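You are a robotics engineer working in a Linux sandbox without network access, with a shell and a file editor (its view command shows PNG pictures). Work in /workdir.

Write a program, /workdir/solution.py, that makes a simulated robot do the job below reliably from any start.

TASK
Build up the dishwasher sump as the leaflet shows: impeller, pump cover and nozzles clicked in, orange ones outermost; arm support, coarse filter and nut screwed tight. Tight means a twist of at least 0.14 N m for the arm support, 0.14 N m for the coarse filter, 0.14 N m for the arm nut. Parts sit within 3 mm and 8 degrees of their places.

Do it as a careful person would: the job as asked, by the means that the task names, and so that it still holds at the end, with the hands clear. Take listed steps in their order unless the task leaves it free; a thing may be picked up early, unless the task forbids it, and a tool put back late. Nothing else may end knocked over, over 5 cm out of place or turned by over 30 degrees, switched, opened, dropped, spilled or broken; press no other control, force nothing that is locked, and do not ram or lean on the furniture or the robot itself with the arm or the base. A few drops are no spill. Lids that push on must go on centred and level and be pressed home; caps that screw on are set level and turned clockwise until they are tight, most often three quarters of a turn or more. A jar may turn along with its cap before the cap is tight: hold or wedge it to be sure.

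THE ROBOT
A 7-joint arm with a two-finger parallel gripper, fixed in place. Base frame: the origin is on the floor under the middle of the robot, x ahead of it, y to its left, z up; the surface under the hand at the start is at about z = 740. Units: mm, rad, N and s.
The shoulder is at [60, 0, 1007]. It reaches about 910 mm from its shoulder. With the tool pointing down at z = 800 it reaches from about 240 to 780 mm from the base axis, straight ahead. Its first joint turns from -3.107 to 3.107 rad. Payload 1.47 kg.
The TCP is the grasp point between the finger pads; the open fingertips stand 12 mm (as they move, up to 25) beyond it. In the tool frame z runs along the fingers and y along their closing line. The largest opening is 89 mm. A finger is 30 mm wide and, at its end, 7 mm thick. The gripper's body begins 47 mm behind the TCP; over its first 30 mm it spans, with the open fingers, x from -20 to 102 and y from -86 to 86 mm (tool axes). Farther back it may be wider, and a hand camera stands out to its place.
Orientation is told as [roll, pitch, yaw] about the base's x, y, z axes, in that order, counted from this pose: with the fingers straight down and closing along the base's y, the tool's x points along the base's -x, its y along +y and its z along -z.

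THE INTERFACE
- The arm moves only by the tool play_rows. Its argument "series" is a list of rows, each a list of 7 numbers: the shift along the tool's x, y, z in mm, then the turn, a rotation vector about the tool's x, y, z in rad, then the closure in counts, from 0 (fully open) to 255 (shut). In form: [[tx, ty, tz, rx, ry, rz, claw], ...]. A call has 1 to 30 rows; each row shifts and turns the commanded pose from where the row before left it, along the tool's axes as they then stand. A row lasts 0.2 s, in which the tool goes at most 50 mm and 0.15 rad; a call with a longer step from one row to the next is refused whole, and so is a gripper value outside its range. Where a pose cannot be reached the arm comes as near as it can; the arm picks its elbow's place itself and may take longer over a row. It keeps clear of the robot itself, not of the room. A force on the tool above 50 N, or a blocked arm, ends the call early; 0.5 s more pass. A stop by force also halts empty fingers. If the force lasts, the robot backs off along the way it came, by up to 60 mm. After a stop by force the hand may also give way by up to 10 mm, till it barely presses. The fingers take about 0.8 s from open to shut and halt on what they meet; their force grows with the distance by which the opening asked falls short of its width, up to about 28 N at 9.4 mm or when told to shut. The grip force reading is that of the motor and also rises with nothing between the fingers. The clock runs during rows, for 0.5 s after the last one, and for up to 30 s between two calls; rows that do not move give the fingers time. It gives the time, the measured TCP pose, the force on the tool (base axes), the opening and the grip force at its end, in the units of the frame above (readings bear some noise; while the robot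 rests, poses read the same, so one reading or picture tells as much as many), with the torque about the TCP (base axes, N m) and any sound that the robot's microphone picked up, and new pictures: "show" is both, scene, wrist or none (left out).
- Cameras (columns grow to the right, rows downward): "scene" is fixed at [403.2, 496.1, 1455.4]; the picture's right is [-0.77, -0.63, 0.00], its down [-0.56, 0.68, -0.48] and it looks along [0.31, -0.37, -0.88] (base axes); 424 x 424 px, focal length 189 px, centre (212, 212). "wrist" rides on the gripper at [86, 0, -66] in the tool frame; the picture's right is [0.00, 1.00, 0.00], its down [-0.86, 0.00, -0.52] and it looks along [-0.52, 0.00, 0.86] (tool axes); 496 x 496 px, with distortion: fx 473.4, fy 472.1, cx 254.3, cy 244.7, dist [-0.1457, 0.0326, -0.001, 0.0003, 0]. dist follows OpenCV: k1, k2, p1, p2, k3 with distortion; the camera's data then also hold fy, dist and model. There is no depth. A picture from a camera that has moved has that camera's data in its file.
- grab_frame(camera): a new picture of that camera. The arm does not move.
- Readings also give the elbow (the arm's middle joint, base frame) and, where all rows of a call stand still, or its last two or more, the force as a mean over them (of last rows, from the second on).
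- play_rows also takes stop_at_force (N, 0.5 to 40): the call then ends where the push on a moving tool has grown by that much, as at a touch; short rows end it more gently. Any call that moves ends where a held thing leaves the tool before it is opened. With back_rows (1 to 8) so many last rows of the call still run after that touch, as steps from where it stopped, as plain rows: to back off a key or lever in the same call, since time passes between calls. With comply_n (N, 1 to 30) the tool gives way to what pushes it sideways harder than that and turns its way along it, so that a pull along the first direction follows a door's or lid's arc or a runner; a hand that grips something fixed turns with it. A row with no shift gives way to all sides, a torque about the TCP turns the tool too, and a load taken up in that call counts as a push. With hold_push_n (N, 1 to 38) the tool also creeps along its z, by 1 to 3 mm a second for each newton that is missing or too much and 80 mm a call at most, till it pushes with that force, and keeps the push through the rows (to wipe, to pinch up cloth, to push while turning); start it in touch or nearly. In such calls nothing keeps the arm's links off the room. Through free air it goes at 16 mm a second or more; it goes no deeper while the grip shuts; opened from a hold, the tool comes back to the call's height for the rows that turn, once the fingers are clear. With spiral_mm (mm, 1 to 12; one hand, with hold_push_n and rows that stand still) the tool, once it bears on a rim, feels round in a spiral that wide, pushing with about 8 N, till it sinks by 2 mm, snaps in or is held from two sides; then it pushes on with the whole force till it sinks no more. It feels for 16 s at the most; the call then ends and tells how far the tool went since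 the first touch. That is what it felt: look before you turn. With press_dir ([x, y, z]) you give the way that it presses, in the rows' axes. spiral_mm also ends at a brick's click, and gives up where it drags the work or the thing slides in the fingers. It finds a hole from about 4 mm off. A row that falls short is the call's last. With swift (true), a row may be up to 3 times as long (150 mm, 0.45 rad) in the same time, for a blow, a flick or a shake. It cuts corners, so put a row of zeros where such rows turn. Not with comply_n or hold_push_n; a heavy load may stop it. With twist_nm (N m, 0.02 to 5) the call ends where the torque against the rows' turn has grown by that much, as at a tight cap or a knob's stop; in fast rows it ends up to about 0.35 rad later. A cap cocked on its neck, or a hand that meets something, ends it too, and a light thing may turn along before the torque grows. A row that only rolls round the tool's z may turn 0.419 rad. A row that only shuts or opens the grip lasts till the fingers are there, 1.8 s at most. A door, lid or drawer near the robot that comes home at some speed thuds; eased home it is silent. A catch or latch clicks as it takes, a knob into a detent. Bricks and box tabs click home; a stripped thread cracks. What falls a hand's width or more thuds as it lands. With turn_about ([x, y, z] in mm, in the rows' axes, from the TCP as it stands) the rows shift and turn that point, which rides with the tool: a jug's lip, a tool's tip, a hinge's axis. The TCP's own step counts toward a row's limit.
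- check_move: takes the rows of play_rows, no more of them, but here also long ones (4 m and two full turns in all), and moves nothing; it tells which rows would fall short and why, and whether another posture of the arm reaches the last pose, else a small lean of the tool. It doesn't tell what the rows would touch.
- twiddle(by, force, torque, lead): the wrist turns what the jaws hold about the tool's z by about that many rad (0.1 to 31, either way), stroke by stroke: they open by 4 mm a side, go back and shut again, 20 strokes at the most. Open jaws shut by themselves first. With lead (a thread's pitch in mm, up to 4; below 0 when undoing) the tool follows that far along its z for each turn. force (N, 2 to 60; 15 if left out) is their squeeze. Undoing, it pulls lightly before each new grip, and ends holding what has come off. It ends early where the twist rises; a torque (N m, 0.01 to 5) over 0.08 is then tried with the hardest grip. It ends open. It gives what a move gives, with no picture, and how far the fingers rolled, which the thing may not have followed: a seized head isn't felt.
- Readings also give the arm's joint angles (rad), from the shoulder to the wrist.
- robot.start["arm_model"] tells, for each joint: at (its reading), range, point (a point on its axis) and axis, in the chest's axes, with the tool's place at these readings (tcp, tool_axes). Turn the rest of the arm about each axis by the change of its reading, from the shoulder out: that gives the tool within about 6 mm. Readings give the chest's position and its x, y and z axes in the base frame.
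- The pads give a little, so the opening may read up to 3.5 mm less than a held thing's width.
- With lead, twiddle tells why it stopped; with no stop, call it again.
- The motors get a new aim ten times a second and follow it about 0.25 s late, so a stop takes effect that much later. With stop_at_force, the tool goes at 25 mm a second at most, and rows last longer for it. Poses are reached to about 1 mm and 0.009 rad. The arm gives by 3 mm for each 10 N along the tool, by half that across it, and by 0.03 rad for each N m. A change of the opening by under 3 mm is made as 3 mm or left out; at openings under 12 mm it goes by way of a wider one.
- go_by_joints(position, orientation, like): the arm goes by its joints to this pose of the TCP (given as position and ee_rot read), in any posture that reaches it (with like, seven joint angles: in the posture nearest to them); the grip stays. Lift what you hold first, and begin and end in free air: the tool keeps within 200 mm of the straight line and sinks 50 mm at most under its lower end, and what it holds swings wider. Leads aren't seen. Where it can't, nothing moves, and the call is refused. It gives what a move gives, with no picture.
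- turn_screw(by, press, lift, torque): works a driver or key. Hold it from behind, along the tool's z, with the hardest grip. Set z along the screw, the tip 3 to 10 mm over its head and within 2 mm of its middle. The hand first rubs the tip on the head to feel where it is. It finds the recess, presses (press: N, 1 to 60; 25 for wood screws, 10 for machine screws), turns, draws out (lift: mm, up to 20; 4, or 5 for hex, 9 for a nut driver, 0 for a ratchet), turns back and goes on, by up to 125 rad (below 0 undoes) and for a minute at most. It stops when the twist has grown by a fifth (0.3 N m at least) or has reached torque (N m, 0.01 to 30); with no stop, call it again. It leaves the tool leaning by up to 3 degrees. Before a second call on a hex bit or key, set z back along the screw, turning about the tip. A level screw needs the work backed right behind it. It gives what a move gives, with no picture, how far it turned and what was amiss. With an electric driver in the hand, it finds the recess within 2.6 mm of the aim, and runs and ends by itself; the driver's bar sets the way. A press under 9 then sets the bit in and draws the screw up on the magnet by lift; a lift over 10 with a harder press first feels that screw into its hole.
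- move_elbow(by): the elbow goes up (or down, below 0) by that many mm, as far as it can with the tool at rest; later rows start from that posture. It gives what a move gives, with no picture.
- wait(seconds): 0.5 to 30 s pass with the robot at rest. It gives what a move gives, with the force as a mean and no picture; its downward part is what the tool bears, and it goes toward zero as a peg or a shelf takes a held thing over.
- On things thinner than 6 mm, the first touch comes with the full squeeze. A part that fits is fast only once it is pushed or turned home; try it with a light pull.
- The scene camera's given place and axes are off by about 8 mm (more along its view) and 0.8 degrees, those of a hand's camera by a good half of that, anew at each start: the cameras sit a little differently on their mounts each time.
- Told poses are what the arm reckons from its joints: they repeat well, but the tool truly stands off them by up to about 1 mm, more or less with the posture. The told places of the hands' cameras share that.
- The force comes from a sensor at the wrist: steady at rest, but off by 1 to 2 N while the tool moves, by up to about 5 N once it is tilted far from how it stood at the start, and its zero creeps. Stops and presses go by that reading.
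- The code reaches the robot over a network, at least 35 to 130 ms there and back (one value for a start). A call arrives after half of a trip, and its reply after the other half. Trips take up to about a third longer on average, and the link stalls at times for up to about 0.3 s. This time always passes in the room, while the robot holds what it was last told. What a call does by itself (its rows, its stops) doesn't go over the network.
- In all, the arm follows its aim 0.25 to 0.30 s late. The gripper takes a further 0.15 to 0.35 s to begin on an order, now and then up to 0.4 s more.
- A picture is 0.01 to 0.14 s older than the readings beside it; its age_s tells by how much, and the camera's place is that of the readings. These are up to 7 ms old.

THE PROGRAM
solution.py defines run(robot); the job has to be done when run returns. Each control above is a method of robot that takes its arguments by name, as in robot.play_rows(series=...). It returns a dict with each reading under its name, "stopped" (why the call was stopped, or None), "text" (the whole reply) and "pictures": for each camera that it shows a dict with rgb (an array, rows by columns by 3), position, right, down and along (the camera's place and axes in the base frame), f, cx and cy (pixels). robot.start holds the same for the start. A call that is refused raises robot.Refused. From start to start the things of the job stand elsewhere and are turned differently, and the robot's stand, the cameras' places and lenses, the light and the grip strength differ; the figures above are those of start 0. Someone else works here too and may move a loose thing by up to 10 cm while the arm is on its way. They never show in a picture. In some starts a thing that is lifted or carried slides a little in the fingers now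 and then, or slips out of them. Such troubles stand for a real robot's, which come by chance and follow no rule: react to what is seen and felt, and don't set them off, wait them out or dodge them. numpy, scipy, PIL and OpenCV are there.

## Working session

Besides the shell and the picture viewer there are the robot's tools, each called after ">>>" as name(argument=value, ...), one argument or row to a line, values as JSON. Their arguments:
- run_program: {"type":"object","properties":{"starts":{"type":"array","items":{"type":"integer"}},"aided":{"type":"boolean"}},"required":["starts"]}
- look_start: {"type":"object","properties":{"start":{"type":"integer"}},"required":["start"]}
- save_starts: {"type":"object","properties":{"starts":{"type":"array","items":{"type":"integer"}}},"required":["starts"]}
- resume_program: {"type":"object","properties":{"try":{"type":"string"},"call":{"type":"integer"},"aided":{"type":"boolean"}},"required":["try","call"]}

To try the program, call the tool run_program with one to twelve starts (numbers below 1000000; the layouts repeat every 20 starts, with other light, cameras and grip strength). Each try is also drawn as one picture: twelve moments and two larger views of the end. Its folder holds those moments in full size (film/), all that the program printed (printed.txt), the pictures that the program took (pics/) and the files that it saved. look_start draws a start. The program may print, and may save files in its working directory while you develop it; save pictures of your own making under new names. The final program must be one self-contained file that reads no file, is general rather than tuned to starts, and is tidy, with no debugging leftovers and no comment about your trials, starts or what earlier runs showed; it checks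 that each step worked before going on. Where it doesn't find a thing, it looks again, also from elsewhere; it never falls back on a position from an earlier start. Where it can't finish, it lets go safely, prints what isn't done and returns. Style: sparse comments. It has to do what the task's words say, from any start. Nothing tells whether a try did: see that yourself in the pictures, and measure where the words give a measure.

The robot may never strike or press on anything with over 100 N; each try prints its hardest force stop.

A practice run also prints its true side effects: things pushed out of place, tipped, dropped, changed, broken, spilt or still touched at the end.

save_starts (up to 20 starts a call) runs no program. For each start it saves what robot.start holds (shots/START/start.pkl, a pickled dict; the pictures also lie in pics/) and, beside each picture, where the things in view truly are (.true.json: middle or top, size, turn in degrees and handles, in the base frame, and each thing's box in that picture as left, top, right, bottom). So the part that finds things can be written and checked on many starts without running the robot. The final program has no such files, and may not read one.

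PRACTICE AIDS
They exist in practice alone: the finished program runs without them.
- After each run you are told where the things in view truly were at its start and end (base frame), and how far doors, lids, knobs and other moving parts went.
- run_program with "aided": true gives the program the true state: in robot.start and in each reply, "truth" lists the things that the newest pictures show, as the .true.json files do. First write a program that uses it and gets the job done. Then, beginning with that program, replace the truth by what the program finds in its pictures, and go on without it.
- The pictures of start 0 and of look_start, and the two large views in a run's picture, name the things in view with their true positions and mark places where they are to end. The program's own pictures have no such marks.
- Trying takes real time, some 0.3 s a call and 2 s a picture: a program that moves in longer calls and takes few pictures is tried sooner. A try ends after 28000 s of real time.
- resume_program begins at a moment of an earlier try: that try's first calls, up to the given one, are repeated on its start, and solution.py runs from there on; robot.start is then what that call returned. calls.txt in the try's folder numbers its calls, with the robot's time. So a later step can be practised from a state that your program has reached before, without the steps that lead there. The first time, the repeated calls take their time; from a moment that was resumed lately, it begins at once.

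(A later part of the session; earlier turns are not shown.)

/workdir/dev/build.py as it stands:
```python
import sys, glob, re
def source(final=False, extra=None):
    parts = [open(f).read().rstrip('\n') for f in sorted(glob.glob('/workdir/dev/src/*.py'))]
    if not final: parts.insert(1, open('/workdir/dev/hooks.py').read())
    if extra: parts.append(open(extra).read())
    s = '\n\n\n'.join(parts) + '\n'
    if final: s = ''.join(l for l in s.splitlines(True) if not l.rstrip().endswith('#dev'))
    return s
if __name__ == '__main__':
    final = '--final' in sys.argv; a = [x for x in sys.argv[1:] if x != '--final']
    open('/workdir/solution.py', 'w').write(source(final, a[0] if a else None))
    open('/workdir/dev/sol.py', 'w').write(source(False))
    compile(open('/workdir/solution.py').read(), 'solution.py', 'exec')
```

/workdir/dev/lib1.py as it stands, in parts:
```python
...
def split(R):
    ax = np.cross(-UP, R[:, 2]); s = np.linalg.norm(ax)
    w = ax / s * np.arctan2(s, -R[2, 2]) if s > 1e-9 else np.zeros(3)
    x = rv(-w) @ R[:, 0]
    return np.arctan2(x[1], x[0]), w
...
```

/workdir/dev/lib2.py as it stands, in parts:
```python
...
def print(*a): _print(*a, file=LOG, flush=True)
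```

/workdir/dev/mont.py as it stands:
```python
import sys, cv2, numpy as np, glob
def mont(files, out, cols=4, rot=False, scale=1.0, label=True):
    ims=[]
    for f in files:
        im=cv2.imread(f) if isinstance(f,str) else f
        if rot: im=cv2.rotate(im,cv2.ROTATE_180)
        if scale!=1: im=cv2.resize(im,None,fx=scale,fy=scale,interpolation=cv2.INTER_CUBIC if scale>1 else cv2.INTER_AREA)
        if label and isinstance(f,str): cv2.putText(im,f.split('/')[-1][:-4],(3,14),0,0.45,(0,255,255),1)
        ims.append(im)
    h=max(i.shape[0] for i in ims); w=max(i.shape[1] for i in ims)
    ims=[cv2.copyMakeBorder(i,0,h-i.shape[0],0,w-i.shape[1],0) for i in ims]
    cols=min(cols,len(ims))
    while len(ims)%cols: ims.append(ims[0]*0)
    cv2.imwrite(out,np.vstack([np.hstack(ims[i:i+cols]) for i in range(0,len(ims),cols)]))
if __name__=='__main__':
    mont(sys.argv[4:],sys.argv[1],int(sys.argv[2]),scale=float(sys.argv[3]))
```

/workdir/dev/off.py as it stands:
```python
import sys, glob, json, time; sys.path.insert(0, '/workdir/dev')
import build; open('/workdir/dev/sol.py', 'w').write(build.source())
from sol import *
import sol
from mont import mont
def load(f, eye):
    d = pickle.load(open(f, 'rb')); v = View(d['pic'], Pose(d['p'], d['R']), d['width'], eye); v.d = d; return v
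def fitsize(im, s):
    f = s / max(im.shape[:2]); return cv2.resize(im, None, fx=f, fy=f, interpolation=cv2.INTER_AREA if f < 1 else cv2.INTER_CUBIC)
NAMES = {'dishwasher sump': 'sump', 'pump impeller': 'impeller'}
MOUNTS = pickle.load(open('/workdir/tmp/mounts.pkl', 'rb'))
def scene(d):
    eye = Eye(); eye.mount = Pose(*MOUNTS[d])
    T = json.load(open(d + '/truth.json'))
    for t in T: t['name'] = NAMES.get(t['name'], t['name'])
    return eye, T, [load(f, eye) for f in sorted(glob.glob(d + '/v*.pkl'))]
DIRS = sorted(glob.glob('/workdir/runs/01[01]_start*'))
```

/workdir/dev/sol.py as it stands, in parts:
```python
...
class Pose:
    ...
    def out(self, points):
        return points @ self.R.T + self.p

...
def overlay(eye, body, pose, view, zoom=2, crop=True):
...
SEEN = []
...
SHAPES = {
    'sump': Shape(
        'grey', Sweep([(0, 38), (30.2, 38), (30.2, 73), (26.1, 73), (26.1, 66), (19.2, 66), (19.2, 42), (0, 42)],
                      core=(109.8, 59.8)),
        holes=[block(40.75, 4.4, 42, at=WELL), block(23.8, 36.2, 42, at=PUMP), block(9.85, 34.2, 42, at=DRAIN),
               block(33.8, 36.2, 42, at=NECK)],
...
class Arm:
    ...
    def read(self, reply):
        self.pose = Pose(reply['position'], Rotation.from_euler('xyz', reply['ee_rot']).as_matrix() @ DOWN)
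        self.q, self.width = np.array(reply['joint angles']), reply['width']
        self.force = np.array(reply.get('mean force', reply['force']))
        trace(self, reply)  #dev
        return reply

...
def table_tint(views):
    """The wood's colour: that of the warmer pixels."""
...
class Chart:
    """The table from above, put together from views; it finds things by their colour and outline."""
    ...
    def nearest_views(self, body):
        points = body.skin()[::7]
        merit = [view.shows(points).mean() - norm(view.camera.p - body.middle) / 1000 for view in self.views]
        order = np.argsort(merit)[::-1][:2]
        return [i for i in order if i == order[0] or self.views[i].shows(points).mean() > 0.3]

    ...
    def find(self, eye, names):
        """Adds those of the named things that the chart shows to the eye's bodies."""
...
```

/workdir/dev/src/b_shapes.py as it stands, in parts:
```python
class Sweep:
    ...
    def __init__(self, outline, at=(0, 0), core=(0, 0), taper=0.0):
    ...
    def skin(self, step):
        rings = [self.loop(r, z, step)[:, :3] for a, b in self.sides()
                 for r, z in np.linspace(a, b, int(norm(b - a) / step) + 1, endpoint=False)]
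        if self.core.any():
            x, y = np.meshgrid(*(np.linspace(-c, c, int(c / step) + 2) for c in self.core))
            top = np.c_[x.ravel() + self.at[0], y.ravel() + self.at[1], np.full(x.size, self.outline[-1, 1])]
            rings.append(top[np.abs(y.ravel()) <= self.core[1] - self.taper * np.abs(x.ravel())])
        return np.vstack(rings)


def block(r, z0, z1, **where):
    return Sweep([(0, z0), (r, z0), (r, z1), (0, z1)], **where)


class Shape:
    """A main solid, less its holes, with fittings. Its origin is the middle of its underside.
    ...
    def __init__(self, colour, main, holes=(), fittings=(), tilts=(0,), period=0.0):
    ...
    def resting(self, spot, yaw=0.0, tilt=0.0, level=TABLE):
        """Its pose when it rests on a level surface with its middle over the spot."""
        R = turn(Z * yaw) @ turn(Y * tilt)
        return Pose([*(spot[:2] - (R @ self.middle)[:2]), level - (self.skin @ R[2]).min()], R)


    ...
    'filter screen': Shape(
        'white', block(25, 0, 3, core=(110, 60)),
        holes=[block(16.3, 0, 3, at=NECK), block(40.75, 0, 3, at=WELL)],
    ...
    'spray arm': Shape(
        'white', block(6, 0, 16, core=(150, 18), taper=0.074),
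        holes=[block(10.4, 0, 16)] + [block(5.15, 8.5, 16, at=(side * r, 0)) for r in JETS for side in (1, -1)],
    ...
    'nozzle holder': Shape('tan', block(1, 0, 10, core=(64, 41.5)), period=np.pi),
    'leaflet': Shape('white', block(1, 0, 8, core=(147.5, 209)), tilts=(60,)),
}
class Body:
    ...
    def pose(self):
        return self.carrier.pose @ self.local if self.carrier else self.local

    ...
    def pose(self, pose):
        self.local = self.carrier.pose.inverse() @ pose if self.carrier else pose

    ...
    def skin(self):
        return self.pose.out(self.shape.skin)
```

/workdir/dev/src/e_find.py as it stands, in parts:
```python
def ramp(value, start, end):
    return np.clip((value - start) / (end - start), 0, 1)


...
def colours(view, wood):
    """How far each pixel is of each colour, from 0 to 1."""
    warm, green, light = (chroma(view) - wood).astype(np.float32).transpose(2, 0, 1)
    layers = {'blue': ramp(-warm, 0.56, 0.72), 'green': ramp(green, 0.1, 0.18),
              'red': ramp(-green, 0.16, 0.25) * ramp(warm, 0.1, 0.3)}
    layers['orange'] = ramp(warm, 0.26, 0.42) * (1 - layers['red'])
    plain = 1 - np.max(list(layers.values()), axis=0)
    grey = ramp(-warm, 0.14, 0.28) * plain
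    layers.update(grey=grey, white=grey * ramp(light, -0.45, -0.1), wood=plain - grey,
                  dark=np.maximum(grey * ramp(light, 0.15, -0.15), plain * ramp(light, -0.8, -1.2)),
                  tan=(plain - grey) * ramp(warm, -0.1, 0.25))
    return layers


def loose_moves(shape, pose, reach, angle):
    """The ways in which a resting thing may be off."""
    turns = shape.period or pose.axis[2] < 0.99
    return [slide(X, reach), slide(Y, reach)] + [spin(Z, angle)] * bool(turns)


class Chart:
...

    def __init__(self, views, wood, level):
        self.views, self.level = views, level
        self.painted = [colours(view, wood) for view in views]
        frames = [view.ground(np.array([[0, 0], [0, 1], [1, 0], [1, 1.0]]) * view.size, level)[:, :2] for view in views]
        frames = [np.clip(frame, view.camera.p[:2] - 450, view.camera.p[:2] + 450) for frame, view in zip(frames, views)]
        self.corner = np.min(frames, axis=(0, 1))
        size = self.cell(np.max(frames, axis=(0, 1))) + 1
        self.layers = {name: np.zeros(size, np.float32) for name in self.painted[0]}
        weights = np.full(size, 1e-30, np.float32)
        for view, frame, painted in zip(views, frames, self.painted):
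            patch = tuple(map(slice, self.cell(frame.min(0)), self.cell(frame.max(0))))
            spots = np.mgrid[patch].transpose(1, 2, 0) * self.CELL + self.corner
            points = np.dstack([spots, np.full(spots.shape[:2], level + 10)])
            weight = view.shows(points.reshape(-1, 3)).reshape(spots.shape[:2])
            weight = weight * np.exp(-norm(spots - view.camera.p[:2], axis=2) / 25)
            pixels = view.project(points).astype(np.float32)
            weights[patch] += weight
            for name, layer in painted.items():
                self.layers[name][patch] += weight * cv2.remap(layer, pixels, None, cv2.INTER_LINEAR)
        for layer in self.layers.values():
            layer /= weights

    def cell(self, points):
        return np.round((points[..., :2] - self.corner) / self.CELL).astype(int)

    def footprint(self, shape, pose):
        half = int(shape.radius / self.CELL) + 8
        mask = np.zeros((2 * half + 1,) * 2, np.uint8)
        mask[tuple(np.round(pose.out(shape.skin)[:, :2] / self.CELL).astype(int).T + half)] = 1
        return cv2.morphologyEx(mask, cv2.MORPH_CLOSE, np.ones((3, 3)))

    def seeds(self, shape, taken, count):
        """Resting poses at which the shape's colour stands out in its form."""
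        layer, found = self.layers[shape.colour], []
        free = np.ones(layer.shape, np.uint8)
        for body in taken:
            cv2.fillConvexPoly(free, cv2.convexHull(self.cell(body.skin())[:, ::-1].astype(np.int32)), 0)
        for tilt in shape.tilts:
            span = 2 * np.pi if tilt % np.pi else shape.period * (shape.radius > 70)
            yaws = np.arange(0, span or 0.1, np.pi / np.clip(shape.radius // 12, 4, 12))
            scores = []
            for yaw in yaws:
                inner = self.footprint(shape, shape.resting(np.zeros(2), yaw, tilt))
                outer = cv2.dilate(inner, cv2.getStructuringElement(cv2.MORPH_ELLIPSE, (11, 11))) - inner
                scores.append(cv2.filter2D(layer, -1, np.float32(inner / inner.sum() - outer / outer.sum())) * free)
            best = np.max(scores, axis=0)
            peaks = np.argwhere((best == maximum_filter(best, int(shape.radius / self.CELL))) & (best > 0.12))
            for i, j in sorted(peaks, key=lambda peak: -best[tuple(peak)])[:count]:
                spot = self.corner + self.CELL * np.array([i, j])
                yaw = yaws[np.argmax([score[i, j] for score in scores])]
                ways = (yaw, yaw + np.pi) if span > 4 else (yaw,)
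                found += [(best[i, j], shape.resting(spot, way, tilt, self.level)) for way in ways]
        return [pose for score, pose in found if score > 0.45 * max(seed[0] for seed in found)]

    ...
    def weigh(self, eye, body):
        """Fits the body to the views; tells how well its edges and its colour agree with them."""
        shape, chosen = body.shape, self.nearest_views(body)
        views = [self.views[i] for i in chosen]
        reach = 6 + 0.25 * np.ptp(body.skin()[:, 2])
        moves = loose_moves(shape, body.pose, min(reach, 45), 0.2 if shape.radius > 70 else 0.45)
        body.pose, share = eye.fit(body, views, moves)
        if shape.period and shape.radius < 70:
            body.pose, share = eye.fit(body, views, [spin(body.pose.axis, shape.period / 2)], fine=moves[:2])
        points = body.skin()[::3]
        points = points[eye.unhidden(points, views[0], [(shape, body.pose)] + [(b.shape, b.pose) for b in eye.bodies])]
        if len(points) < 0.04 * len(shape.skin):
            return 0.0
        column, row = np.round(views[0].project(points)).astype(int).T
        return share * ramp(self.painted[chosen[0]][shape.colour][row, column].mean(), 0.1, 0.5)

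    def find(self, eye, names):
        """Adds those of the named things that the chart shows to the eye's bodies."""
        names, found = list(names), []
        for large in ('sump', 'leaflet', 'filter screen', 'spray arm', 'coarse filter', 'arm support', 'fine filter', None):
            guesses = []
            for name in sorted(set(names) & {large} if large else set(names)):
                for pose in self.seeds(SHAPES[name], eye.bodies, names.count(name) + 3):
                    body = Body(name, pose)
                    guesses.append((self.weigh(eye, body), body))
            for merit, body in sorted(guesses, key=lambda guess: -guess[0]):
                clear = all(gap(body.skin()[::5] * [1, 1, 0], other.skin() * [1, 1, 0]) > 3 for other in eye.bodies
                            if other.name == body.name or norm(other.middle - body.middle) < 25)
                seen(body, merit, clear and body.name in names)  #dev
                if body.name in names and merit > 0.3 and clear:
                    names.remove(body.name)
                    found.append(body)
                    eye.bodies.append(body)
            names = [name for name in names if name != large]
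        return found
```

View /workdir/tmp/a.png

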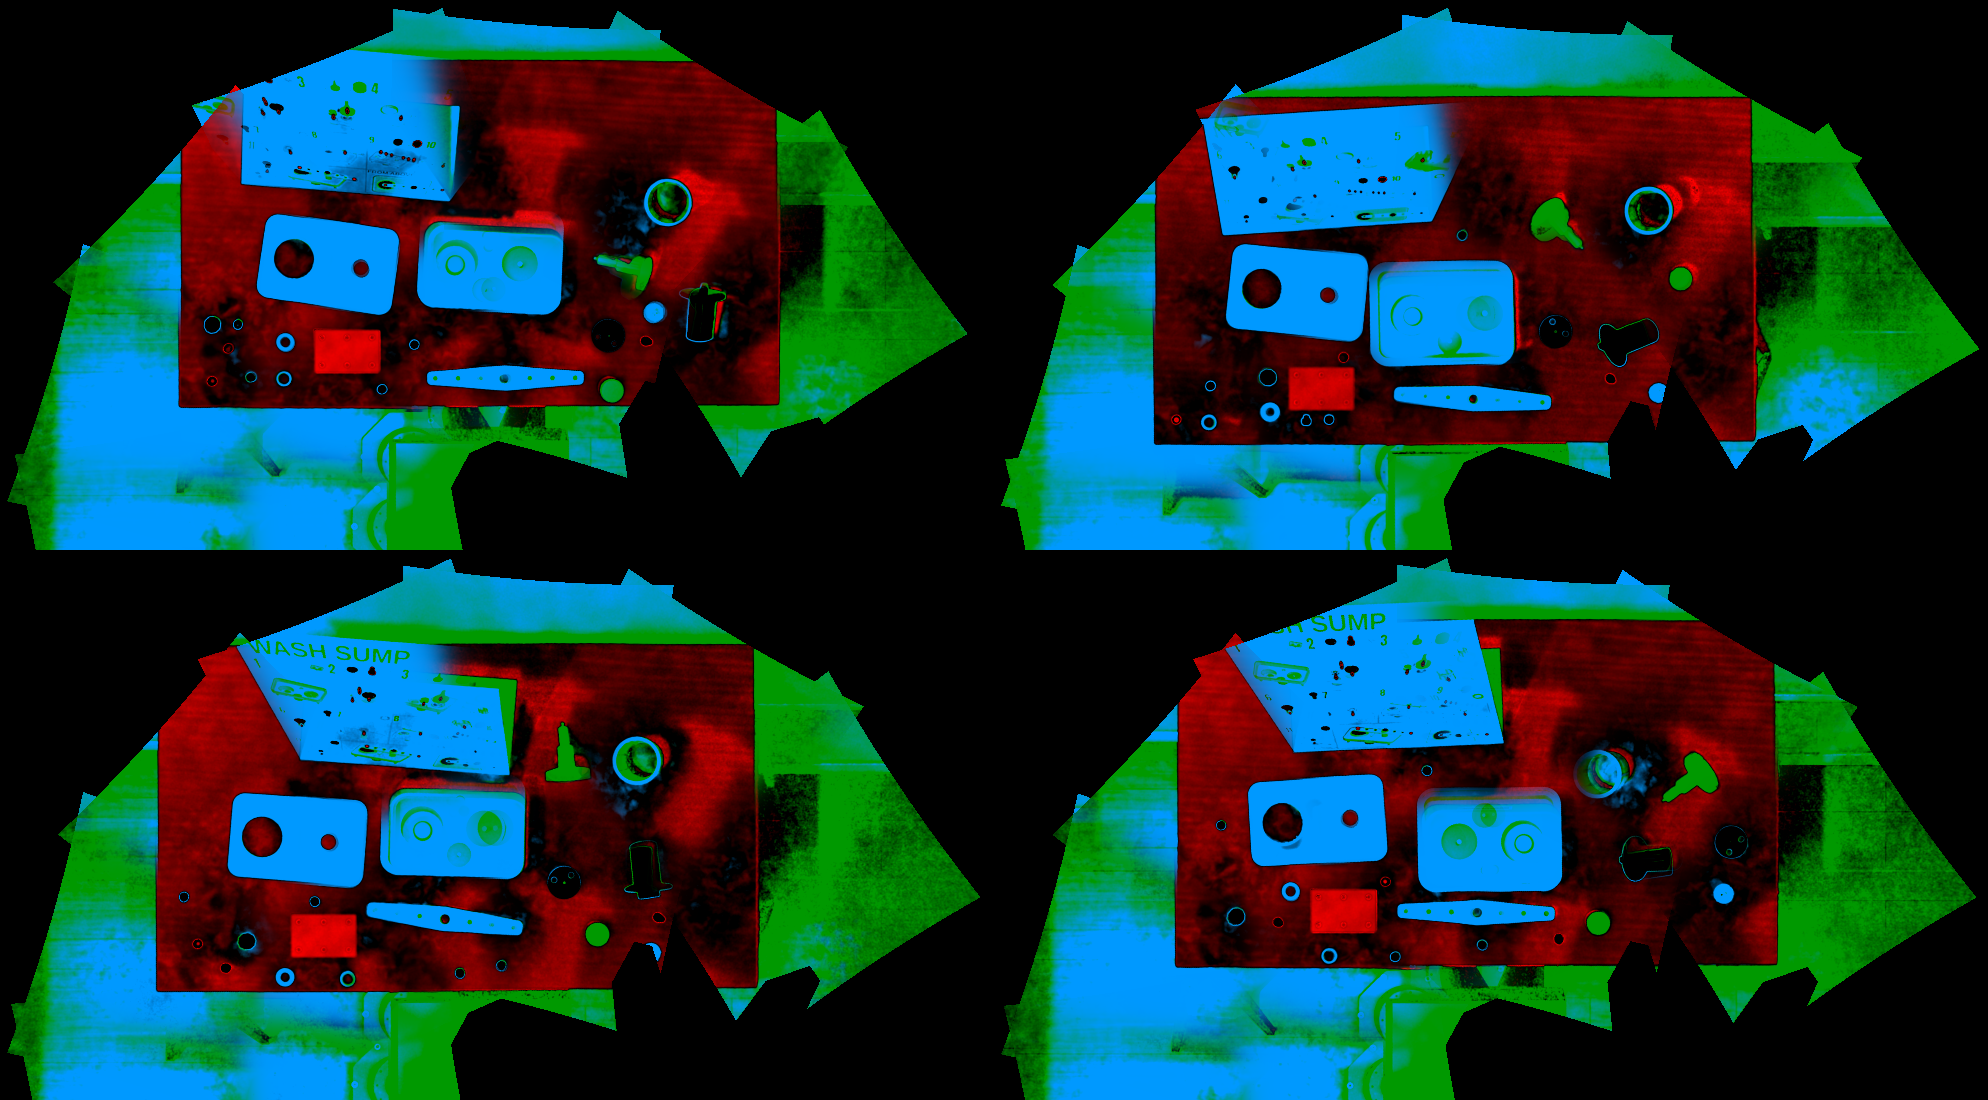

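```bash
cd /workdir/dev; python3 - <<'E'
p='src/b_shapes.py'; s=open(p).read()
s=s.replace("'white', block(25, 0, 3","'grey', block(25, 0, 3").replace("'white', block(6, 0, 16","'grey', block(6, 0, 16").replace("Shape('white', block(1, 0, 8","Shape('grey', block(1, 0, 8")
open(p,'w').write(s)
p='src/e_find.py'; s=open(p).read()
a=s.index("    plain = 1 - np.max"); b=s.index("def loose_moves")
s=s[:a]+'''    plain = 1 - np.max(list(layers.values()), axis=0)
    grey = ramp(-warm, 0.14, 0.28) * plain
    bare = plain - grey
    grey *= cv2.erode(plain, np.ones((5, 5)))
    light -= cv2.blur(light * bare, (71, 71)) / (cv2.blur(bare, (71, 71)) + 0.01)
    white = grey * ramp(light, 0.0, 0.25)
    layers.update(grey=grey, white=white, dark=np.maximum(grey - white, bare * ramp(light, -0.5, -0.9)),
                  wood=bare, tan=bare * ramp(warm, -0.1, 0.25))
    return layers


'''+s[b:]
s=s.replace('''    def __init__(self, views, wood, level):
        self.views, self.level = views, level
''','''    def __init__(self, views, wood, level, table=None):
        self.views, self.level = views, level
''')
s=s.replace('''            layer /= weights

''','''            layer /= weights
        self.table = self.table_corners() if table is None else table

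    def table_corners(self):
        bare = cv2.morphologyEx(np.uint8(self.layers['wood'] > 0.8), cv2.MORPH_OPEN, np.ones((7, 7)))
        _, labels, stats, _ = cv2.connectedComponentsWithStats(bare)
        cells = np.argwhere(labels == 1 + stats[1:, cv2.CC_STAT_AREA].argmax())
        return cv2.boxPoints(cv2.minAreaRect(np.float32(cells))) * self.CELL + self.corner

    def fill(self, mask, points, value):
        return cv2.fillConvexPoly(mask, cv2.convexHull(self.cell(points)[:, ::-1].astype(np.int32)), value)

''')
a=s.index("    def footprint"); b=s.index("            best = np.max(scores")
s=s[:a]+'''    def stencil(self, shape, pose):
        """Weights that set the shape's lower part, as seen from above, against its surroundings."""
        half = int(1.3 * shape.radius / self.CELL) + 8
        points = pose.out(shape.skin)
        height = np.minimum(points[:, 2:] - self.level, 110)
        cells = np.round(points[:, :2] * (1 + (height - 10) / 450) / self.CELL).astype(int) + half
        whole, inner = np.zeros((2, 2 * half + 1, 2 * half + 1), np.uint8)
        whole[tuple(cells.T)] = inner[tuple(cells[height[:, 0] < 110].T)] = 1
        whole, inner = (cv2.morphologyEx(mask, cv2.MORPH_CLOSE, np.ones((3, 3))) for mask in (whole, inner))
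        outer = cv2.dilate(inner, cv2.getStructuringElement(cv2.MORPH_ELLIPSE, (11, 11))) > whole
        return np.float32(inner / inner.sum() - outer / outer.sum())

    def seeds(self, shape, taken, count):
        """Resting poses at which the shape's colour stands out in its form."""
        free = self.fill(np.zeros(self.layers['wood'].shape, np.uint8), self.table, 1)
        for body in taken:
            self.fill(free, body.skin(), 0)
        layer, found = self.layers[shape.colour] * free, []
        for tilt in shape.tilts:
            span = 2 * np.pi if tilt % np.pi else shape.period * (shape.radius > 70)
            yaws = np.arange(0, span or 0.1, np.pi / np.clip(shape.radius // 8, 4, 18))
            scores = [cv2.filter2D(layer, -1, self.stencil(shape, shape.resting(np.zeros(2), yaw, tilt, self.level)),
                                   borderType=cv2.BORDER_CONSTANT) * free for yaw in yaws]
'''+s[b:]
s=s.replace("reach = 6 + 0.25 * np.ptp(body.skin()[:, 2])","reach = 5 + 0.2 * np.ptp(body.skin()[:, 2]) + 0.06 * shape.radius")
s=s.replace("min(reach, 45), 0.2 if","min(reach, 36), 0.12 if")
open(p,'w').write(s)
E
python3 t7.py
```

```text
20 19 0.9 12.6s ['OFF sump [550.0, -7.0, 776.0] e473 y40 t0', 'MISS filter screen [578.0, 409.0, 748.0]', 'MISS nozzle holder [398.0, 365.0, 745.0]', 'OFF leaflet [806.0, 313.0, 873.0] e177 y0 t60'] low ['leaflet 0.31', 'sump 0.35', ' nozzle 0.63'] false ['mpeller 0.70', 'mpeller 0.68', 'ng ring 0.67']
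21 18 0.8 11.5s ['MISS sump [517.0, 29.0, 776.0]', 'MISS nozzle holder [348.0, 315.0, 745.0]', 'MISS leaflet [761.0, 310.0, 873.0]'] low ['arm nut 0.66', 'support 0.70', ' filter 0.71'] false [' filter 0.49', ' nozzle 0.46', ' nozzle 0.41']
22 18 0.7 11.9s ['OFF sump [428.0, 386.0, 776.0] e473 y-136 t0', 'MISS filter screen [92.0, 711.0, 748.0]', 'MISS nozzle holder [94.0, 468.0, 745.0]', 'MISS leaflet [417.0, 735.0, 873.0]'] low ['sump 0.34', 'support 0.48', ' filter 0.64'] false ['mpeller 0.60', ' washer 0.58', ' nozzle 0.53']
23 18 0.8 11.3s ['OFF sump [613.0, 159.0, 776.0] e228 y-95 t0', 'MISS filter screen [585.0, 459.0, 748.0]', 'MISS nozzle holder [398.0, 415.0, 745.0]', 'MISS leaflet [847.0, 298.0, 873.0]'] low ['sump 0.40', ' filter 0.66', 'support 0.67'] false [' filter 0.59', ' nozzle 0.57', ' filter 0.54']
24 19 0.8 11.8s ['OFF sump [513.0, 363.0, 776.0] e413 y-176 t0', 'OFF filter screen [302.0, 647.0, 748.0] e420 y89 t0', 'MISS nozzle holder [165.0, 468.0, 745.0]', 'OFF blue nozzle [421.0, 487.0, 749.0] e285 y0 t0', 'OFF blue nozzle [463.0, 535.0, 749.0] e251 y0 t0', 'OFF leaflet [512.0, 745.0, 873.0] e296 y0 t60'] low ['leaflet 0.35', 'sump 0.36', ' screen 0.46'] false ['ng ring 0.73', 'mpeller 0.72', ' filter 0.63']
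25 19 0.7 11.8s ['OFF sump [537.0, 66.0, 776.0] e399 y86 t0', 'MISS filter screen [582.0, 405.0, 748.0]', 'OFF leaflet [805.0, 321.0, 873.0] e171 y0 t60', 'MISS nozzle holder [398.0, 365.0, 745.0]'] low ['sump 0.40', 'leaflet 0.45', 'support 0.67'] false [' nozzle 0.61', ' filter 0.60', ' filter 0.60']
26 20 0.7 12.6s ['OFF sump [580.0, 2.0, 776.0] e206 y79 t0', 'OFF filter screen [570.0, 310.0, 748.0] e199 y-73 t0', 'OFF leaflet [841.0, 256.0, 873.0] e194 y0 t60', 'MISS nozzle holder [398.0, 265.0, 745.0]'] low [' screen 0.32', 'leaflet 0.33', 'sump 0.39'] false ['ng ring 0.68', 'mpeller 0.64', 'ng ring 0.57']
27 19 0.8 10.9s ['MISS sump [650.0, 100.0, 776.0]', 'OFF leaflet [924.0, 349.0, 873.0] e43 y0 t60', 'MISS nozzle holder [510.0, 359.0, 745.0]'] low ['leaflet 0.36', 'support 0.57', ' filter 0.57'] false [' nozzle 0.53', ' nozzle 0.52', ' nozzle 0.50']
28 18 0.8 12.7s ['MISS sump [643.0, 223.0, 776.0]', 'MISS filter screen [654.0, 561.0, 748.0]', 'OFF leaflet [878.0, 400.0, 873.0] e174 y0 t60', 'MISS nozzle holder [448.0, 465.0, 745.0]'] low ['leaflet 0.47', 'arm nut 0.61', ' filter 0.63'] false [' nozzle 0.58', 'mpeller 0.58', 'ng ring 0.55']
29 20 0.9 13.0s ['OFF filter screen [491.0, 414.0, 748.0] e143 y-1 t0', 'OFF blue nozzle [604.0, 83.0, 749.0] e454 y0 t0', 'OFF leaflet [715.0, 358.0, 873.0] e151 y0 t60', 'MISS nozzle holder [298.0, 365.0, 745.0]'] low [' screen 0.42', 'leaflet 0.42', ' nozzle 0.43'] false [' nozzle 0.44', 'ng ring 0.40', ' nozzle 0.38']
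30 19 0.8 12.7s ['OFF sump [592.0, 61.0, 776.0] e358 y101 t0', 'OFF filter screen [620.0, 360.0, 748.0] e234 y-155 t0', 'MISS nozzle holder [448.0, 315.0, 745.0]', 'OFF orange nozzle [739.0, 96.0, 749.0] e491 y0 t0', 'OFF leaflet [889.0, 273.0, 873.0] e220 y0 t60'] low ['leaflet 0.31', ' screen 0.32', 'sump 0.34'] false ['mpeller 0.64', ' filter 0.60', ' nozzle 0.54']
31 19 0.8 13.4s ['OFF sump [505.0, 96.0, 776.0] e180 y4 t0', 'OFF filter screen [490.0, 418.0, 748.0] e318 y4 t0', 'OFF spray arm [332.0, 123.0, 750.0] e392 y6 t0', 'OFF impeller [260.0, -293.0, 749.0] e867 y0 t0', 'OFF blue nozzle [365.0, 383.0, 749.0] e262 y0 t0', 'MISS leaflet [729.0, 195.0, 873.0]', 'MISS nozzle holder [298.0, 365.0, 745.0]'] low [' nozzle 0.36', 'sump 0.37', ' screen 0.42'] false [' washer 0.55', ' nozzle 0.48', ' nozzle 0.47']
32 18 0.8 12.3s ['OFF sump [616.0, -4.0, 776.0] e379 y47 t0', 'MISS filter screen [696.0, 297.0, 748.0]', 'MISS nozzle holder [498.0, 265.0, 745.0]', 'MISS leaflet [924.0, 212.0, 873.0]'] low ['sump 0.37', 'support 0.56', 'arm nut 0.65'] false [' filter 0.67', ' filter 0.65', 'mpeller 0.65']
33 19 0.8 12.7s ['OFF sump [579.0, 207.0, 776.0] e266 y82 t0', 'OFF filter screen [584.0, 533.0, 748.0] e408 y-68 t0', 'MISS leaflet [829.0, 357.0, 873.0]', 'MISS nozzle holder [398.0, 465.0, 745.0]'] low ['sump 0.30', ' screen 0.35', ' washer 0.51'] false [' nozzle 0.56', ' nozzle 0.53', ' nozzle 0.47']
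34 19 0.8 12.2s ['OFF sump [600.0, 100.0, 776.0] e160 y-3 t0', 'OFF filter screen [601.0, 456.0, 748.0] e58 y-180 t0', 'MISS leaflet [903.0, 329.0, 873.0]', 'MISS nozzle holder [448.0, 365.0, 745.0]'] low ['sump 0.31', 'support 0.48', ' screen 0.61'] false [' nozzle 0.59', ' nozzle 0.51', ' nozzle 0.49']
35 19 0.8 11.6s ['OFF sump [665.0, 144.0, 776.0] e171 y17 t0', 'MISS filter screen [689.0, 487.0, 748.0]', 'OFF leaflet [937.0, 300.0, 873.0] e176 y0 t60', 'MISS nozzle holder [498.0, 415.0, 745.0]'] low ['leaflet 0.36', 'sump 0.39', 'support 0.65'] false [' filter 0.55', ' filter 0.54', ' nozzle 0.49']
36 20 0.8 12.2s ['OFF sump [567.0, 196.0, 776.0] e268 y112 t0', 'OFF filter screen [570.0, 510.0, 748.0] e372 y117 t0', 'OFF leaflet [790.0, 372.0, 873.0] e162 y0 t60', 'MISS nozzle holder [398.0, 465.0, 745.0]'] low [' screen 0.33', 'sump 0.33', 'leaflet 0.40'] false [' filter 0.62', ' filter 0.59', ' filter 0.56']
37 18 0.8 12.8s ['OFF sump [486.0, -4.0, 776.0] e132 y-87 t0', 'MISS filter screen [513.0, 276.0, 748.0]', 'OFF arm support [703.0, -288.0, 765.0] e5 y0 t111', 'OFF coarse filter [378.0, -312.0, 791.0] e1 y69 t0', 'MISS nozzle holder [348.0, 215.0, 745.0]', 'MISS check valve [548.0, -176.0, 752.0]', 'OFF leaflet [788.0, 33.0, 873.0] e177 y0 t60'] low ['leaflet 0.34', 'sump 0.37', 'support 0.45'] false ['mpeller 0.64', 'ng ring 0.59', ' filter 0.56']
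38 18 0.8 12.8s ['OFF sump [480.0, 24.0, 776.0] e174 y174 t0', 'OFF filter screen [527.0, 368.0, 748.0] e427 y-59 t0', 'MISS fine filter [626.0, -214.0, 783.0]', 'OFF pump cover [325.0, -192.0, 752.0] e466 y0 t0', 'OFF orange nozzle [406.0, 231.0, 749.0] e230 y0 t0', 'OFF check valve [290.0, -115.0, 752.0] e728 y0 t102', 'OFF leaflet [770.0, 210.0, 873.0] e719 y0 t60', 'MISS nozzle holder [348.0, 315.0, 745.0]'] low ['k valve 0.34', 'p cover 0.36', 'sump 0.37'] false ['mpeller 0.70', 'ng ring 0.64', 'ray arm 0.52']
39 19 0.8 12.7s ['MISS sump [554.0, 34.0, 776.0]', 'OFF filter screen [553.0, 385.0, 748.0] e369 y-48 t0', 'OFF spray arm [349.0, 48.0, 750.0] e400 y-4 t0', 'OFF leaflet [790.0, 238.0, 873.0] e175 y0 t60', 'MISS nozzle holder [348.0, 315.0, 745.0]'] low [' screen 0.43', 'ray arm 0.47', 'ng ring 0.62'] false [' filter 0.72', 'mpeller 0.64', ' filter 0.54']
```

```bash
cd /workdir/dev; sed -i 's/np.linspace(-c, c, int(c \/ step) + 2)/np.linspace(-c, c, int(2 * c \/ step) + 2)/' src/b_shapes.py; python3 t7.py
```

```text
20 21 1.0 13.5s ['OFF leaflet [806.0, 313.0, 873.0] e87 y0 t60'] low ['leaflet 0.44', ' nozzle 0.63', 'arm nut 0.63'] false [' nozzle 0.49', ' filter 0.49', ' filter 0.48']
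21 21 0.9 12.6s ['OFF filter screen [522.0, 352.0, 748.0] e358 y3 t0', 'OFF leaflet [761.0, 310.0, 873.0] e261 y0 t60'] low [' screen 0.31', 'leaflet 0.37', 'arm nut 0.66'] false [' nozzle 0.46', 'sump 0.44', 'sump 0.44']
22 21 0.8 11.7s [] low ['support 0.48', ' filter 0.64', 'arm nut 0.66'] false [' nozzle 0.45', ' nozzle 0.43', ' nozzle 0.41']
23 21 0.9 13.2s ['OFF filter screen [585.0, 459.0, 748.0] e386 y-91 t0', 'OFF leaflet [847.0, 298.0, 873.0] e277 y0 t60'] low [' screen 0.35', 'leaflet 0.40', ' filter 0.66'] false ['mpeller 0.74', 'mpeller 0.65', 'ng ring 0.62']
24 21 0.9 11.1s [] low ['support 0.64', 'arm nut 0.64', 'k valve 0.68'] false [' nozzle 0.53', ' nozzle 0.53', ' nozzle 0.52']
25 21 0.8 13.6s ['OFF filter screen [582.0, 405.0, 748.0] e337 y99 t0', 'OFF leaflet [805.0, 321.0, 873.0] e221 y0 t60'] low [' screen 0.40', 'leaflet 0.50', 'support 0.67'] false ['mpeller 0.69', ' filter 0.69', 'ng ring 0.66']
26 21 0.9 13.1s ['OFF leaflet [841.0, 256.0, 873.0] e50 y0 t60'] low ['leaflet 0.36', 'arm nut 0.70', 'support 0.71'] false [' nozzle 0.56', ' nozzle 0.56', ' nozzle 0.55']
27 21 0.9 11.2s ['OFF filter screen [674.0, 391.0, 748.0] e279 y6 t0', 'OFF leaflet [924.0, 349.0, 873.0] e247 y0 t60'] low ['leaflet 0.32', ' screen 0.36', 'sump 0.53'] false [' nozzle 0.55', ' nozzle 0.51', ' nozzle 0.50']
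28 21 0.9 11.5s [] low ['arm nut 0.61', ' filter 0.63', 'k valve 0.63'] false ['ng ring 0.39', ' nozzle 0.38', 'sump 0.35']
29 21 0.9 13.9s ['OFF leaflet [715.0, 358.0, 873.0] e63 y0 t60'] low ['leaflet 0.51', 'k valve 0.59', 'arm nut 0.60'] false [' nozzle 0.44', ' filter 0.41', 'ng ring 0.40']
30 21 0.9 12.8s [] low ['support 0.56', 'arm nut 0.65', ' filter 0.68'] false ['leaflet 0.50', ' nozzle 0.48', 'k valve 0.47']
31 20 0.9 13.5s ['MISS impeller [260.0, -293.0, 749.0]', 'OFF leaflet [729.0, 195.0, 873.0] e121 y0 t60'] low ['leaflet 0.60', 'support 0.62', 'arm nut 0.66'] false [' nozzle 0.48', 'sump 0.48', ' nozzle 0.47']
32 21 0.8 10.0s ['OFF filter screen [696.0, 297.0, 748.0] e1 y180 t0'] low ['support 0.56', 'arm nut 0.65', ' filter 0.65'] false [' nozzle 0.62', ' nozzle 0.59', ' nozzle 0.51']
33 21 0.9 10.9s [] low ['sump 0.49', ' washer 0.51', 'k valve 0.60'] false [' nozzle 0.47', ' holder 0.43', ' nozzle 0.43']
34 21 0.8 12.0s [] low ['support 0.48', 'arm nut 0.64', 'k valve 0.65'] false ['ng ring 0.44', ' nozzle 0.42', ' nozzle 0.42']
35 20 0.8 12.3s ['MISS leaflet [937.0, 300.0, 873.0]'] low ['support 0.65', ' filter 0.66', 'arm nut 0.69'] false [' nozzle 0.66', ' nozzle 0.56', ' nozzle 0.56']
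36 21 0.9 11.8s ['OFF filter screen [570.0, 510.0, 748.0] e217 y-167 t0', 'OFF leaflet [790.0, 372.0, 873.0] e265 y0 t60', 'OFF blue nozzle [487.0, 714.0, 749.0] e114 y0 t0'] low [' screen 0.33', 'leaflet 0.36', ' nozzle 0.56'] false [' nozzle 0.52', 'ng ring 0.48', ' nozzle 0.48']
37 21 0.8 10.3s ['OFF arm support [703.0, -288.0, 765.0] e5 y0 t111', 'OFF coarse filter [378.0, -312.0, 791.0] e1 y69 t0', 'OFF leaflet [788.0, 33.0, 873.0] e40 y0 t60'] low ['support 0.45', 'leaflet 0.57', ' nozzle 0.70'] false [' filter 0.56', ' nozzle 0.53', 'p cover 0.53']
38 20 0.8 12.5s ['MISS fine filter [626.0, -214.0, 783.0]', 'OFF leaflet [770.0, 210.0, 873.0] e122 y0 t60'] low ['support 0.61', 'ng ring 0.69', 'k valve 0.70'] false ['ng ring 0.51', ' screen 0.46', 'sump 0.46']
39 21 0.8 11.0s ['OFF leaflet [790.0, 238.0, 873.0] e52 y0 t60'] low ['ng ring 0.62', 'arm nut 0.64', 'support 0.65'] false [' nozzle 0.45', 'sump 0.44', ' nozzle 0.42']
```

```bash
cd /workdir/dev; python3 - <<'E'
p='src/e_find.py'; s=open(p).read()
s=s.replace('''        free = self.fill(np.zeros(self.layers['wood'].shape, np.uint8), self.table, 1)
        for body in taken:
            self.fill(free, body.skin(), 0)
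        layer, found = self.layers[shape.colour] * free, []
''','''        free = np.ones(self.layers['wood'].shape, np.uint8)
        for body in taken:
            self.fill(free, body.skin(), 0)
        layer, found = self.layers[shape.colour] * free, []
        free &= self.fill(np.zeros_like(free), self.table, 1)
''')
s=s.replace("int(shape.radius / self.CELL))) &","int(min(shape.radius, 80) / self.CELL))) &")
s=s.replace("'sump', 'leaflet', 'filter screen', 'spray arm',","'sump', 'filter screen', 'spray arm', 'leaflet',")
open(p,'w').write(s)
E
python3 t7.py
```

```text
20 21 0.9 12.1s [] low [' nozzle 0.63', 'arm nut 0.63', ' filter 0.68'] false [' nozzle 0.48', ' filter 0.44', ' nozzle 0.43']
21 21 0.9 11.2s ['OFF leaflet [761.0, 310.0, 873.0] e202 y0 t60'] low ['leaflet 0.42', 'arm nut 0.66', 'support 0.70'] false [' washer 0.46', ' nozzle 0.46', 'sump 0.44']
22 21 0.8 11.8s [] low ['support 0.48', ' filter 0.64', 'arm nut 0.66'] false [' nozzle 0.45', ' nozzle 0.43', ' nozzle 0.41']
23 21 0.8 11.3s [] low [' filter 0.66', 'support 0.67', 'arm nut 0.69'] false [' nozzle 0.51', ' nozzle 0.50', 'ng ring 0.46']
24 21 0.8 11.2s [] low ['support 0.64', 'arm nut 0.64', 'k valve 0.68'] false ['leaflet 0.55', ' nozzle 0.53', ' nozzle 0.53']
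25 21 0.8 11.5s [] low ['support 0.67', 'arm nut 0.74', ' nozzle 0.75'] false [' nozzle 0.47', ' nozzle 0.46', 'ng ring 0.45']
26 21 0.8 12.1s [] low ['arm nut 0.70', 'support 0.71', ' filter 0.73'] false [' nozzle 0.46', 'ng ring 0.44', ' nozzle 0.43']
27 21 0.8 10.7s [] low ['sump 0.53', 'support 0.57', ' filter 0.57'] false [' nozzle 0.53', ' nozzle 0.50', ' nozzle 0.47']
28 21 0.8 10.9s [] low ['arm nut 0.61', ' filter 0.63', 'k valve 0.63'] false ['leaflet 0.50', ' screen 0.44', ' screen 0.43']
29 21 0.8 12.8s ['OFF leaflet [715.0, 358.0, 873.0] e63 y0 t60'] low ['leaflet 0.51', 'k valve 0.59', 'arm nut 0.60'] false [' nozzle 0.44', ' filter 0.41', 'ng ring 0.40']
30 21 0.8 12.1s [] low ['support 0.56', 'arm nut 0.65', ' filter 0.68'] false [' nozzle 0.48', 'k valve 0.47', ' nozzle 0.46']
31 20 0.8 12.6s ['MISS impeller [260.0, -293.0, 749.0]'] low ['support 0.62', 'leaflet 0.64', 'arm nut 0.66'] false [' nozzle 0.48', 'sump 0.48', ' nozzle 0.47']
32 21 0.8 10.5s ['OFF filter screen [696.0, 297.0, 748.0] e1 y180 t0'] low ['support 0.56', 'arm nut 0.65', ' filter 0.65'] false [' nozzle 0.62', ' nozzle 0.59', ' nozzle 0.51']
33 21 0.8 11.1s [] low ['sump 0.49', ' washer 0.51', 'k valve 0.60'] false [' nozzle 0.47', ' filter 0.45', ' holder 0.43']
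34 21 0.7 10.6s [] low ['support 0.48', 'arm nut 0.64', 'k valve 0.65'] false ['ng ring 0.44', ' nozzle 0.42', ' nozzle 0.42']
35 21 0.8 10.2s [] low ['support 0.65', ' filter 0.66', 'arm nut 0.69'] false [' nozzle 0.62', ' nozzle 0.49', ' nozzle 0.49']
36 21 0.8 10.4s [] low [' filter 0.62', 'support 0.64', ' filter 0.66'] false ['ng ring 0.48', ' nozzle 0.48', ' nozzle 0.47']
37 21 0.7 11.3s ['OFF arm support [703.0, -288.0, 765.0] e5 y0 t111', 'OFF coarse filter [378.0, -312.0, 791.0] e1 y69 t0'] low ['support 0.45', ' nozzle 0.70', 'arm nut 0.71'] false [' nozzle 0.52', ' nozzle 0.49', 'leaflet 0.47']
38 21 0.7 11.1s [] low ['support 0.61', 'leaflet 0.62', 'ng ring 0.69'] false ['ng ring 0.51', ' nozzle 0.48', 'sump 0.46']
39 21 0.8 10.3s [] low ['ng ring 0.62', 'arm nut 0.64', 'support 0.65'] false [' nozzle 0.45', 'sump 0.44', ' nozzle 0.42']
```

```bash
cd /workdir/dev; cat > t9.py <<'E'
from off import *
ALL = [n for n in SHAPES] + ['blue nozzle'] * 3 + ['orange nozzle']
ims=[]
for a in sys.argv[1:]:
    k, names = a.split(':'); d = [d for d in DIRS if d[-2:] == k][0]
    eye, T, V = scene(d); ch = Chart(V, table_tint(V), 740); sol.SEEN.clear()
    B = ch.find(eye, ALL)
    for n in names.split(','):
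        for b, m, _ in sol.SEEN:
            if n in b.name: print(k, b.name, b.middle, '%.0f %.2f' % (np.degrees(b.pose.yaw), m))
        b = [b for b in B if n in b.name][0]
        ims += [fitsize(overlay(eye, b, b.pose, V[i], 2), 380) for i in ch.nearest_views(b)]
mont(ims, '/workdir/tmp/a.png', 5)
E
python3 t9.py 21:leaflet 29:leaflet 32:screen 33:sump 37:support,coarse 22:support
```

```text
21 leaflet [928.86 198.5  870.6 ] -168 0.42
21 leaflet [903.32 301.69 870.6 ] -167 0.35
21 leaflet [814.29 418.78 870.6 ] 17 0.31
21 leaflet [830.59 358.93 870.6 ] -165 0.29
21 leaflet [867.43 228.3  870.6 ] 13 0.20
21 leaflet [885.81 250.91 870.6 ] 13 0.14
21 leaflet [ 249.66 -609.04  870.6 ] 35 0.06
21 leaflet [ 273.45 -620.13  870.6 ] -148 0.03
29 leaflet [777.47 360.02 870.6 ] 4 0.51
29 leaflet [764.03 325.72 870.6 ] -177 0.40
29 leaflet [717.63 351.78 870.6 ] -180 0.38
29 leaflet [717.65 351.61 870.6 ] -180 0.38
29 leaflet [698.44 363.12 870.6 ] -175 0.37
29 leaflet [685.64 338.03 870.6 ] 4 0.22
29 leaflet [714.69 327.87 870.6 ] -6 0.22
29 leaflet [714.55 326.52 870.6 ] -6 0.21
32 filter screen [694.87 296.69 748.5 ] -93 0.82
32 filter screen [694.84 296.9  748.5 ] 87 0.80
32 filter screen [911.89 143.49 748.5 ] -91 0.48
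32 filter screen [911.78 137.17 748.5 ] 89 0.47
32 filter screen [914.8  300.58 748.5 ] 90 0.43
32 filter screen [914.6  323.51 748.5 ] -91 0.41
32 filter screen [960.97 135.82 748.5 ] 87 0.35
32 filter screen [968.77 135.62 748.5 ] -93 0.32
33 sump [582.   208.28 776.5 ] -88 0.49
33 sump [581.41 551.13 776.5 ] -97 0.34
33 sump [579.42 537.44 776.5 ] 83 0.33
33 sump [582.4  207.67 776.5 ] 92 0.31
33 sump [861.53 473.36 776.5 ] 92 0.26
33 sump [817.85 274.76 776.5 ] -90 0.25
33 sump [805.93 454.97 776.5 ] -83 0.23
33 sump [814.93 273.82 776.5 ] 87 0.20
37 arm support [ 705.48 -292.26  765.51] -150 0.45
37 arm support [ 664.14 -300.93  765.51] -30 0.34
37 arm support [ 675.92 -336.91  796.5 ] 0 0.33
37 arm support [ 679.82 -337.61  765.51] 93 0.31
37 arm support [ 202.91 -422.16  796.5 ] 0 0.19
37 arm support [ 221.19 -483.05  765.51] 107 0.16
37 arm support [ 349.25 -509.99  796.5 ] 0 0.14
37 arm support [ 714.66 -278.77  765.51] 25 0.07
37 arm support [ 249.24 -492.72  765.51] -60 0.03
37 arm support [ 635.1  -271.12  765.51] 161 0.01
37 arm support [ 664.52 -359.19  765.51] -84 0.01
37 arm support [871.35 170.27 796.5 ] 0 0.00
37 coarse filter [ 378.99 -311.28  790.5 ] -7 0.72
37 coarse filter [ 353.87 -326.27  773.89] -13 0.30
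37 coarse filter [ 353.11 -290.81  773.89] 120 0.10
22 arm support [661.84 -39.45 765.51] -148 0.48
22 arm support [632.33 -87.86 765.51] 83 0.24
22 arm support [602.15 -40.3  765.51] -26 0.22
22 arm support [661.56 -39.89 796.5 ] 0 0.19
22 arm support [963.25 126.02 765.51] -94 0.15
22 arm support [664.76 -62.67 765.51] 16 0.10
22 arm support [497.9  -18.82 796.5 ] 0 0.08
22 arm support [499.21 -17.87 796.5 ] 0 0.08
22 arm support [498.99 -18.01 796.5 ] 0 0.08
22 arm support [ 656.3  -107.06  765.51] -84 0.02
22 arm support [591.05 -16.13 765.51] 151 0.01
22 arm support [950.68 120.55 765.51] 85 0.01
```

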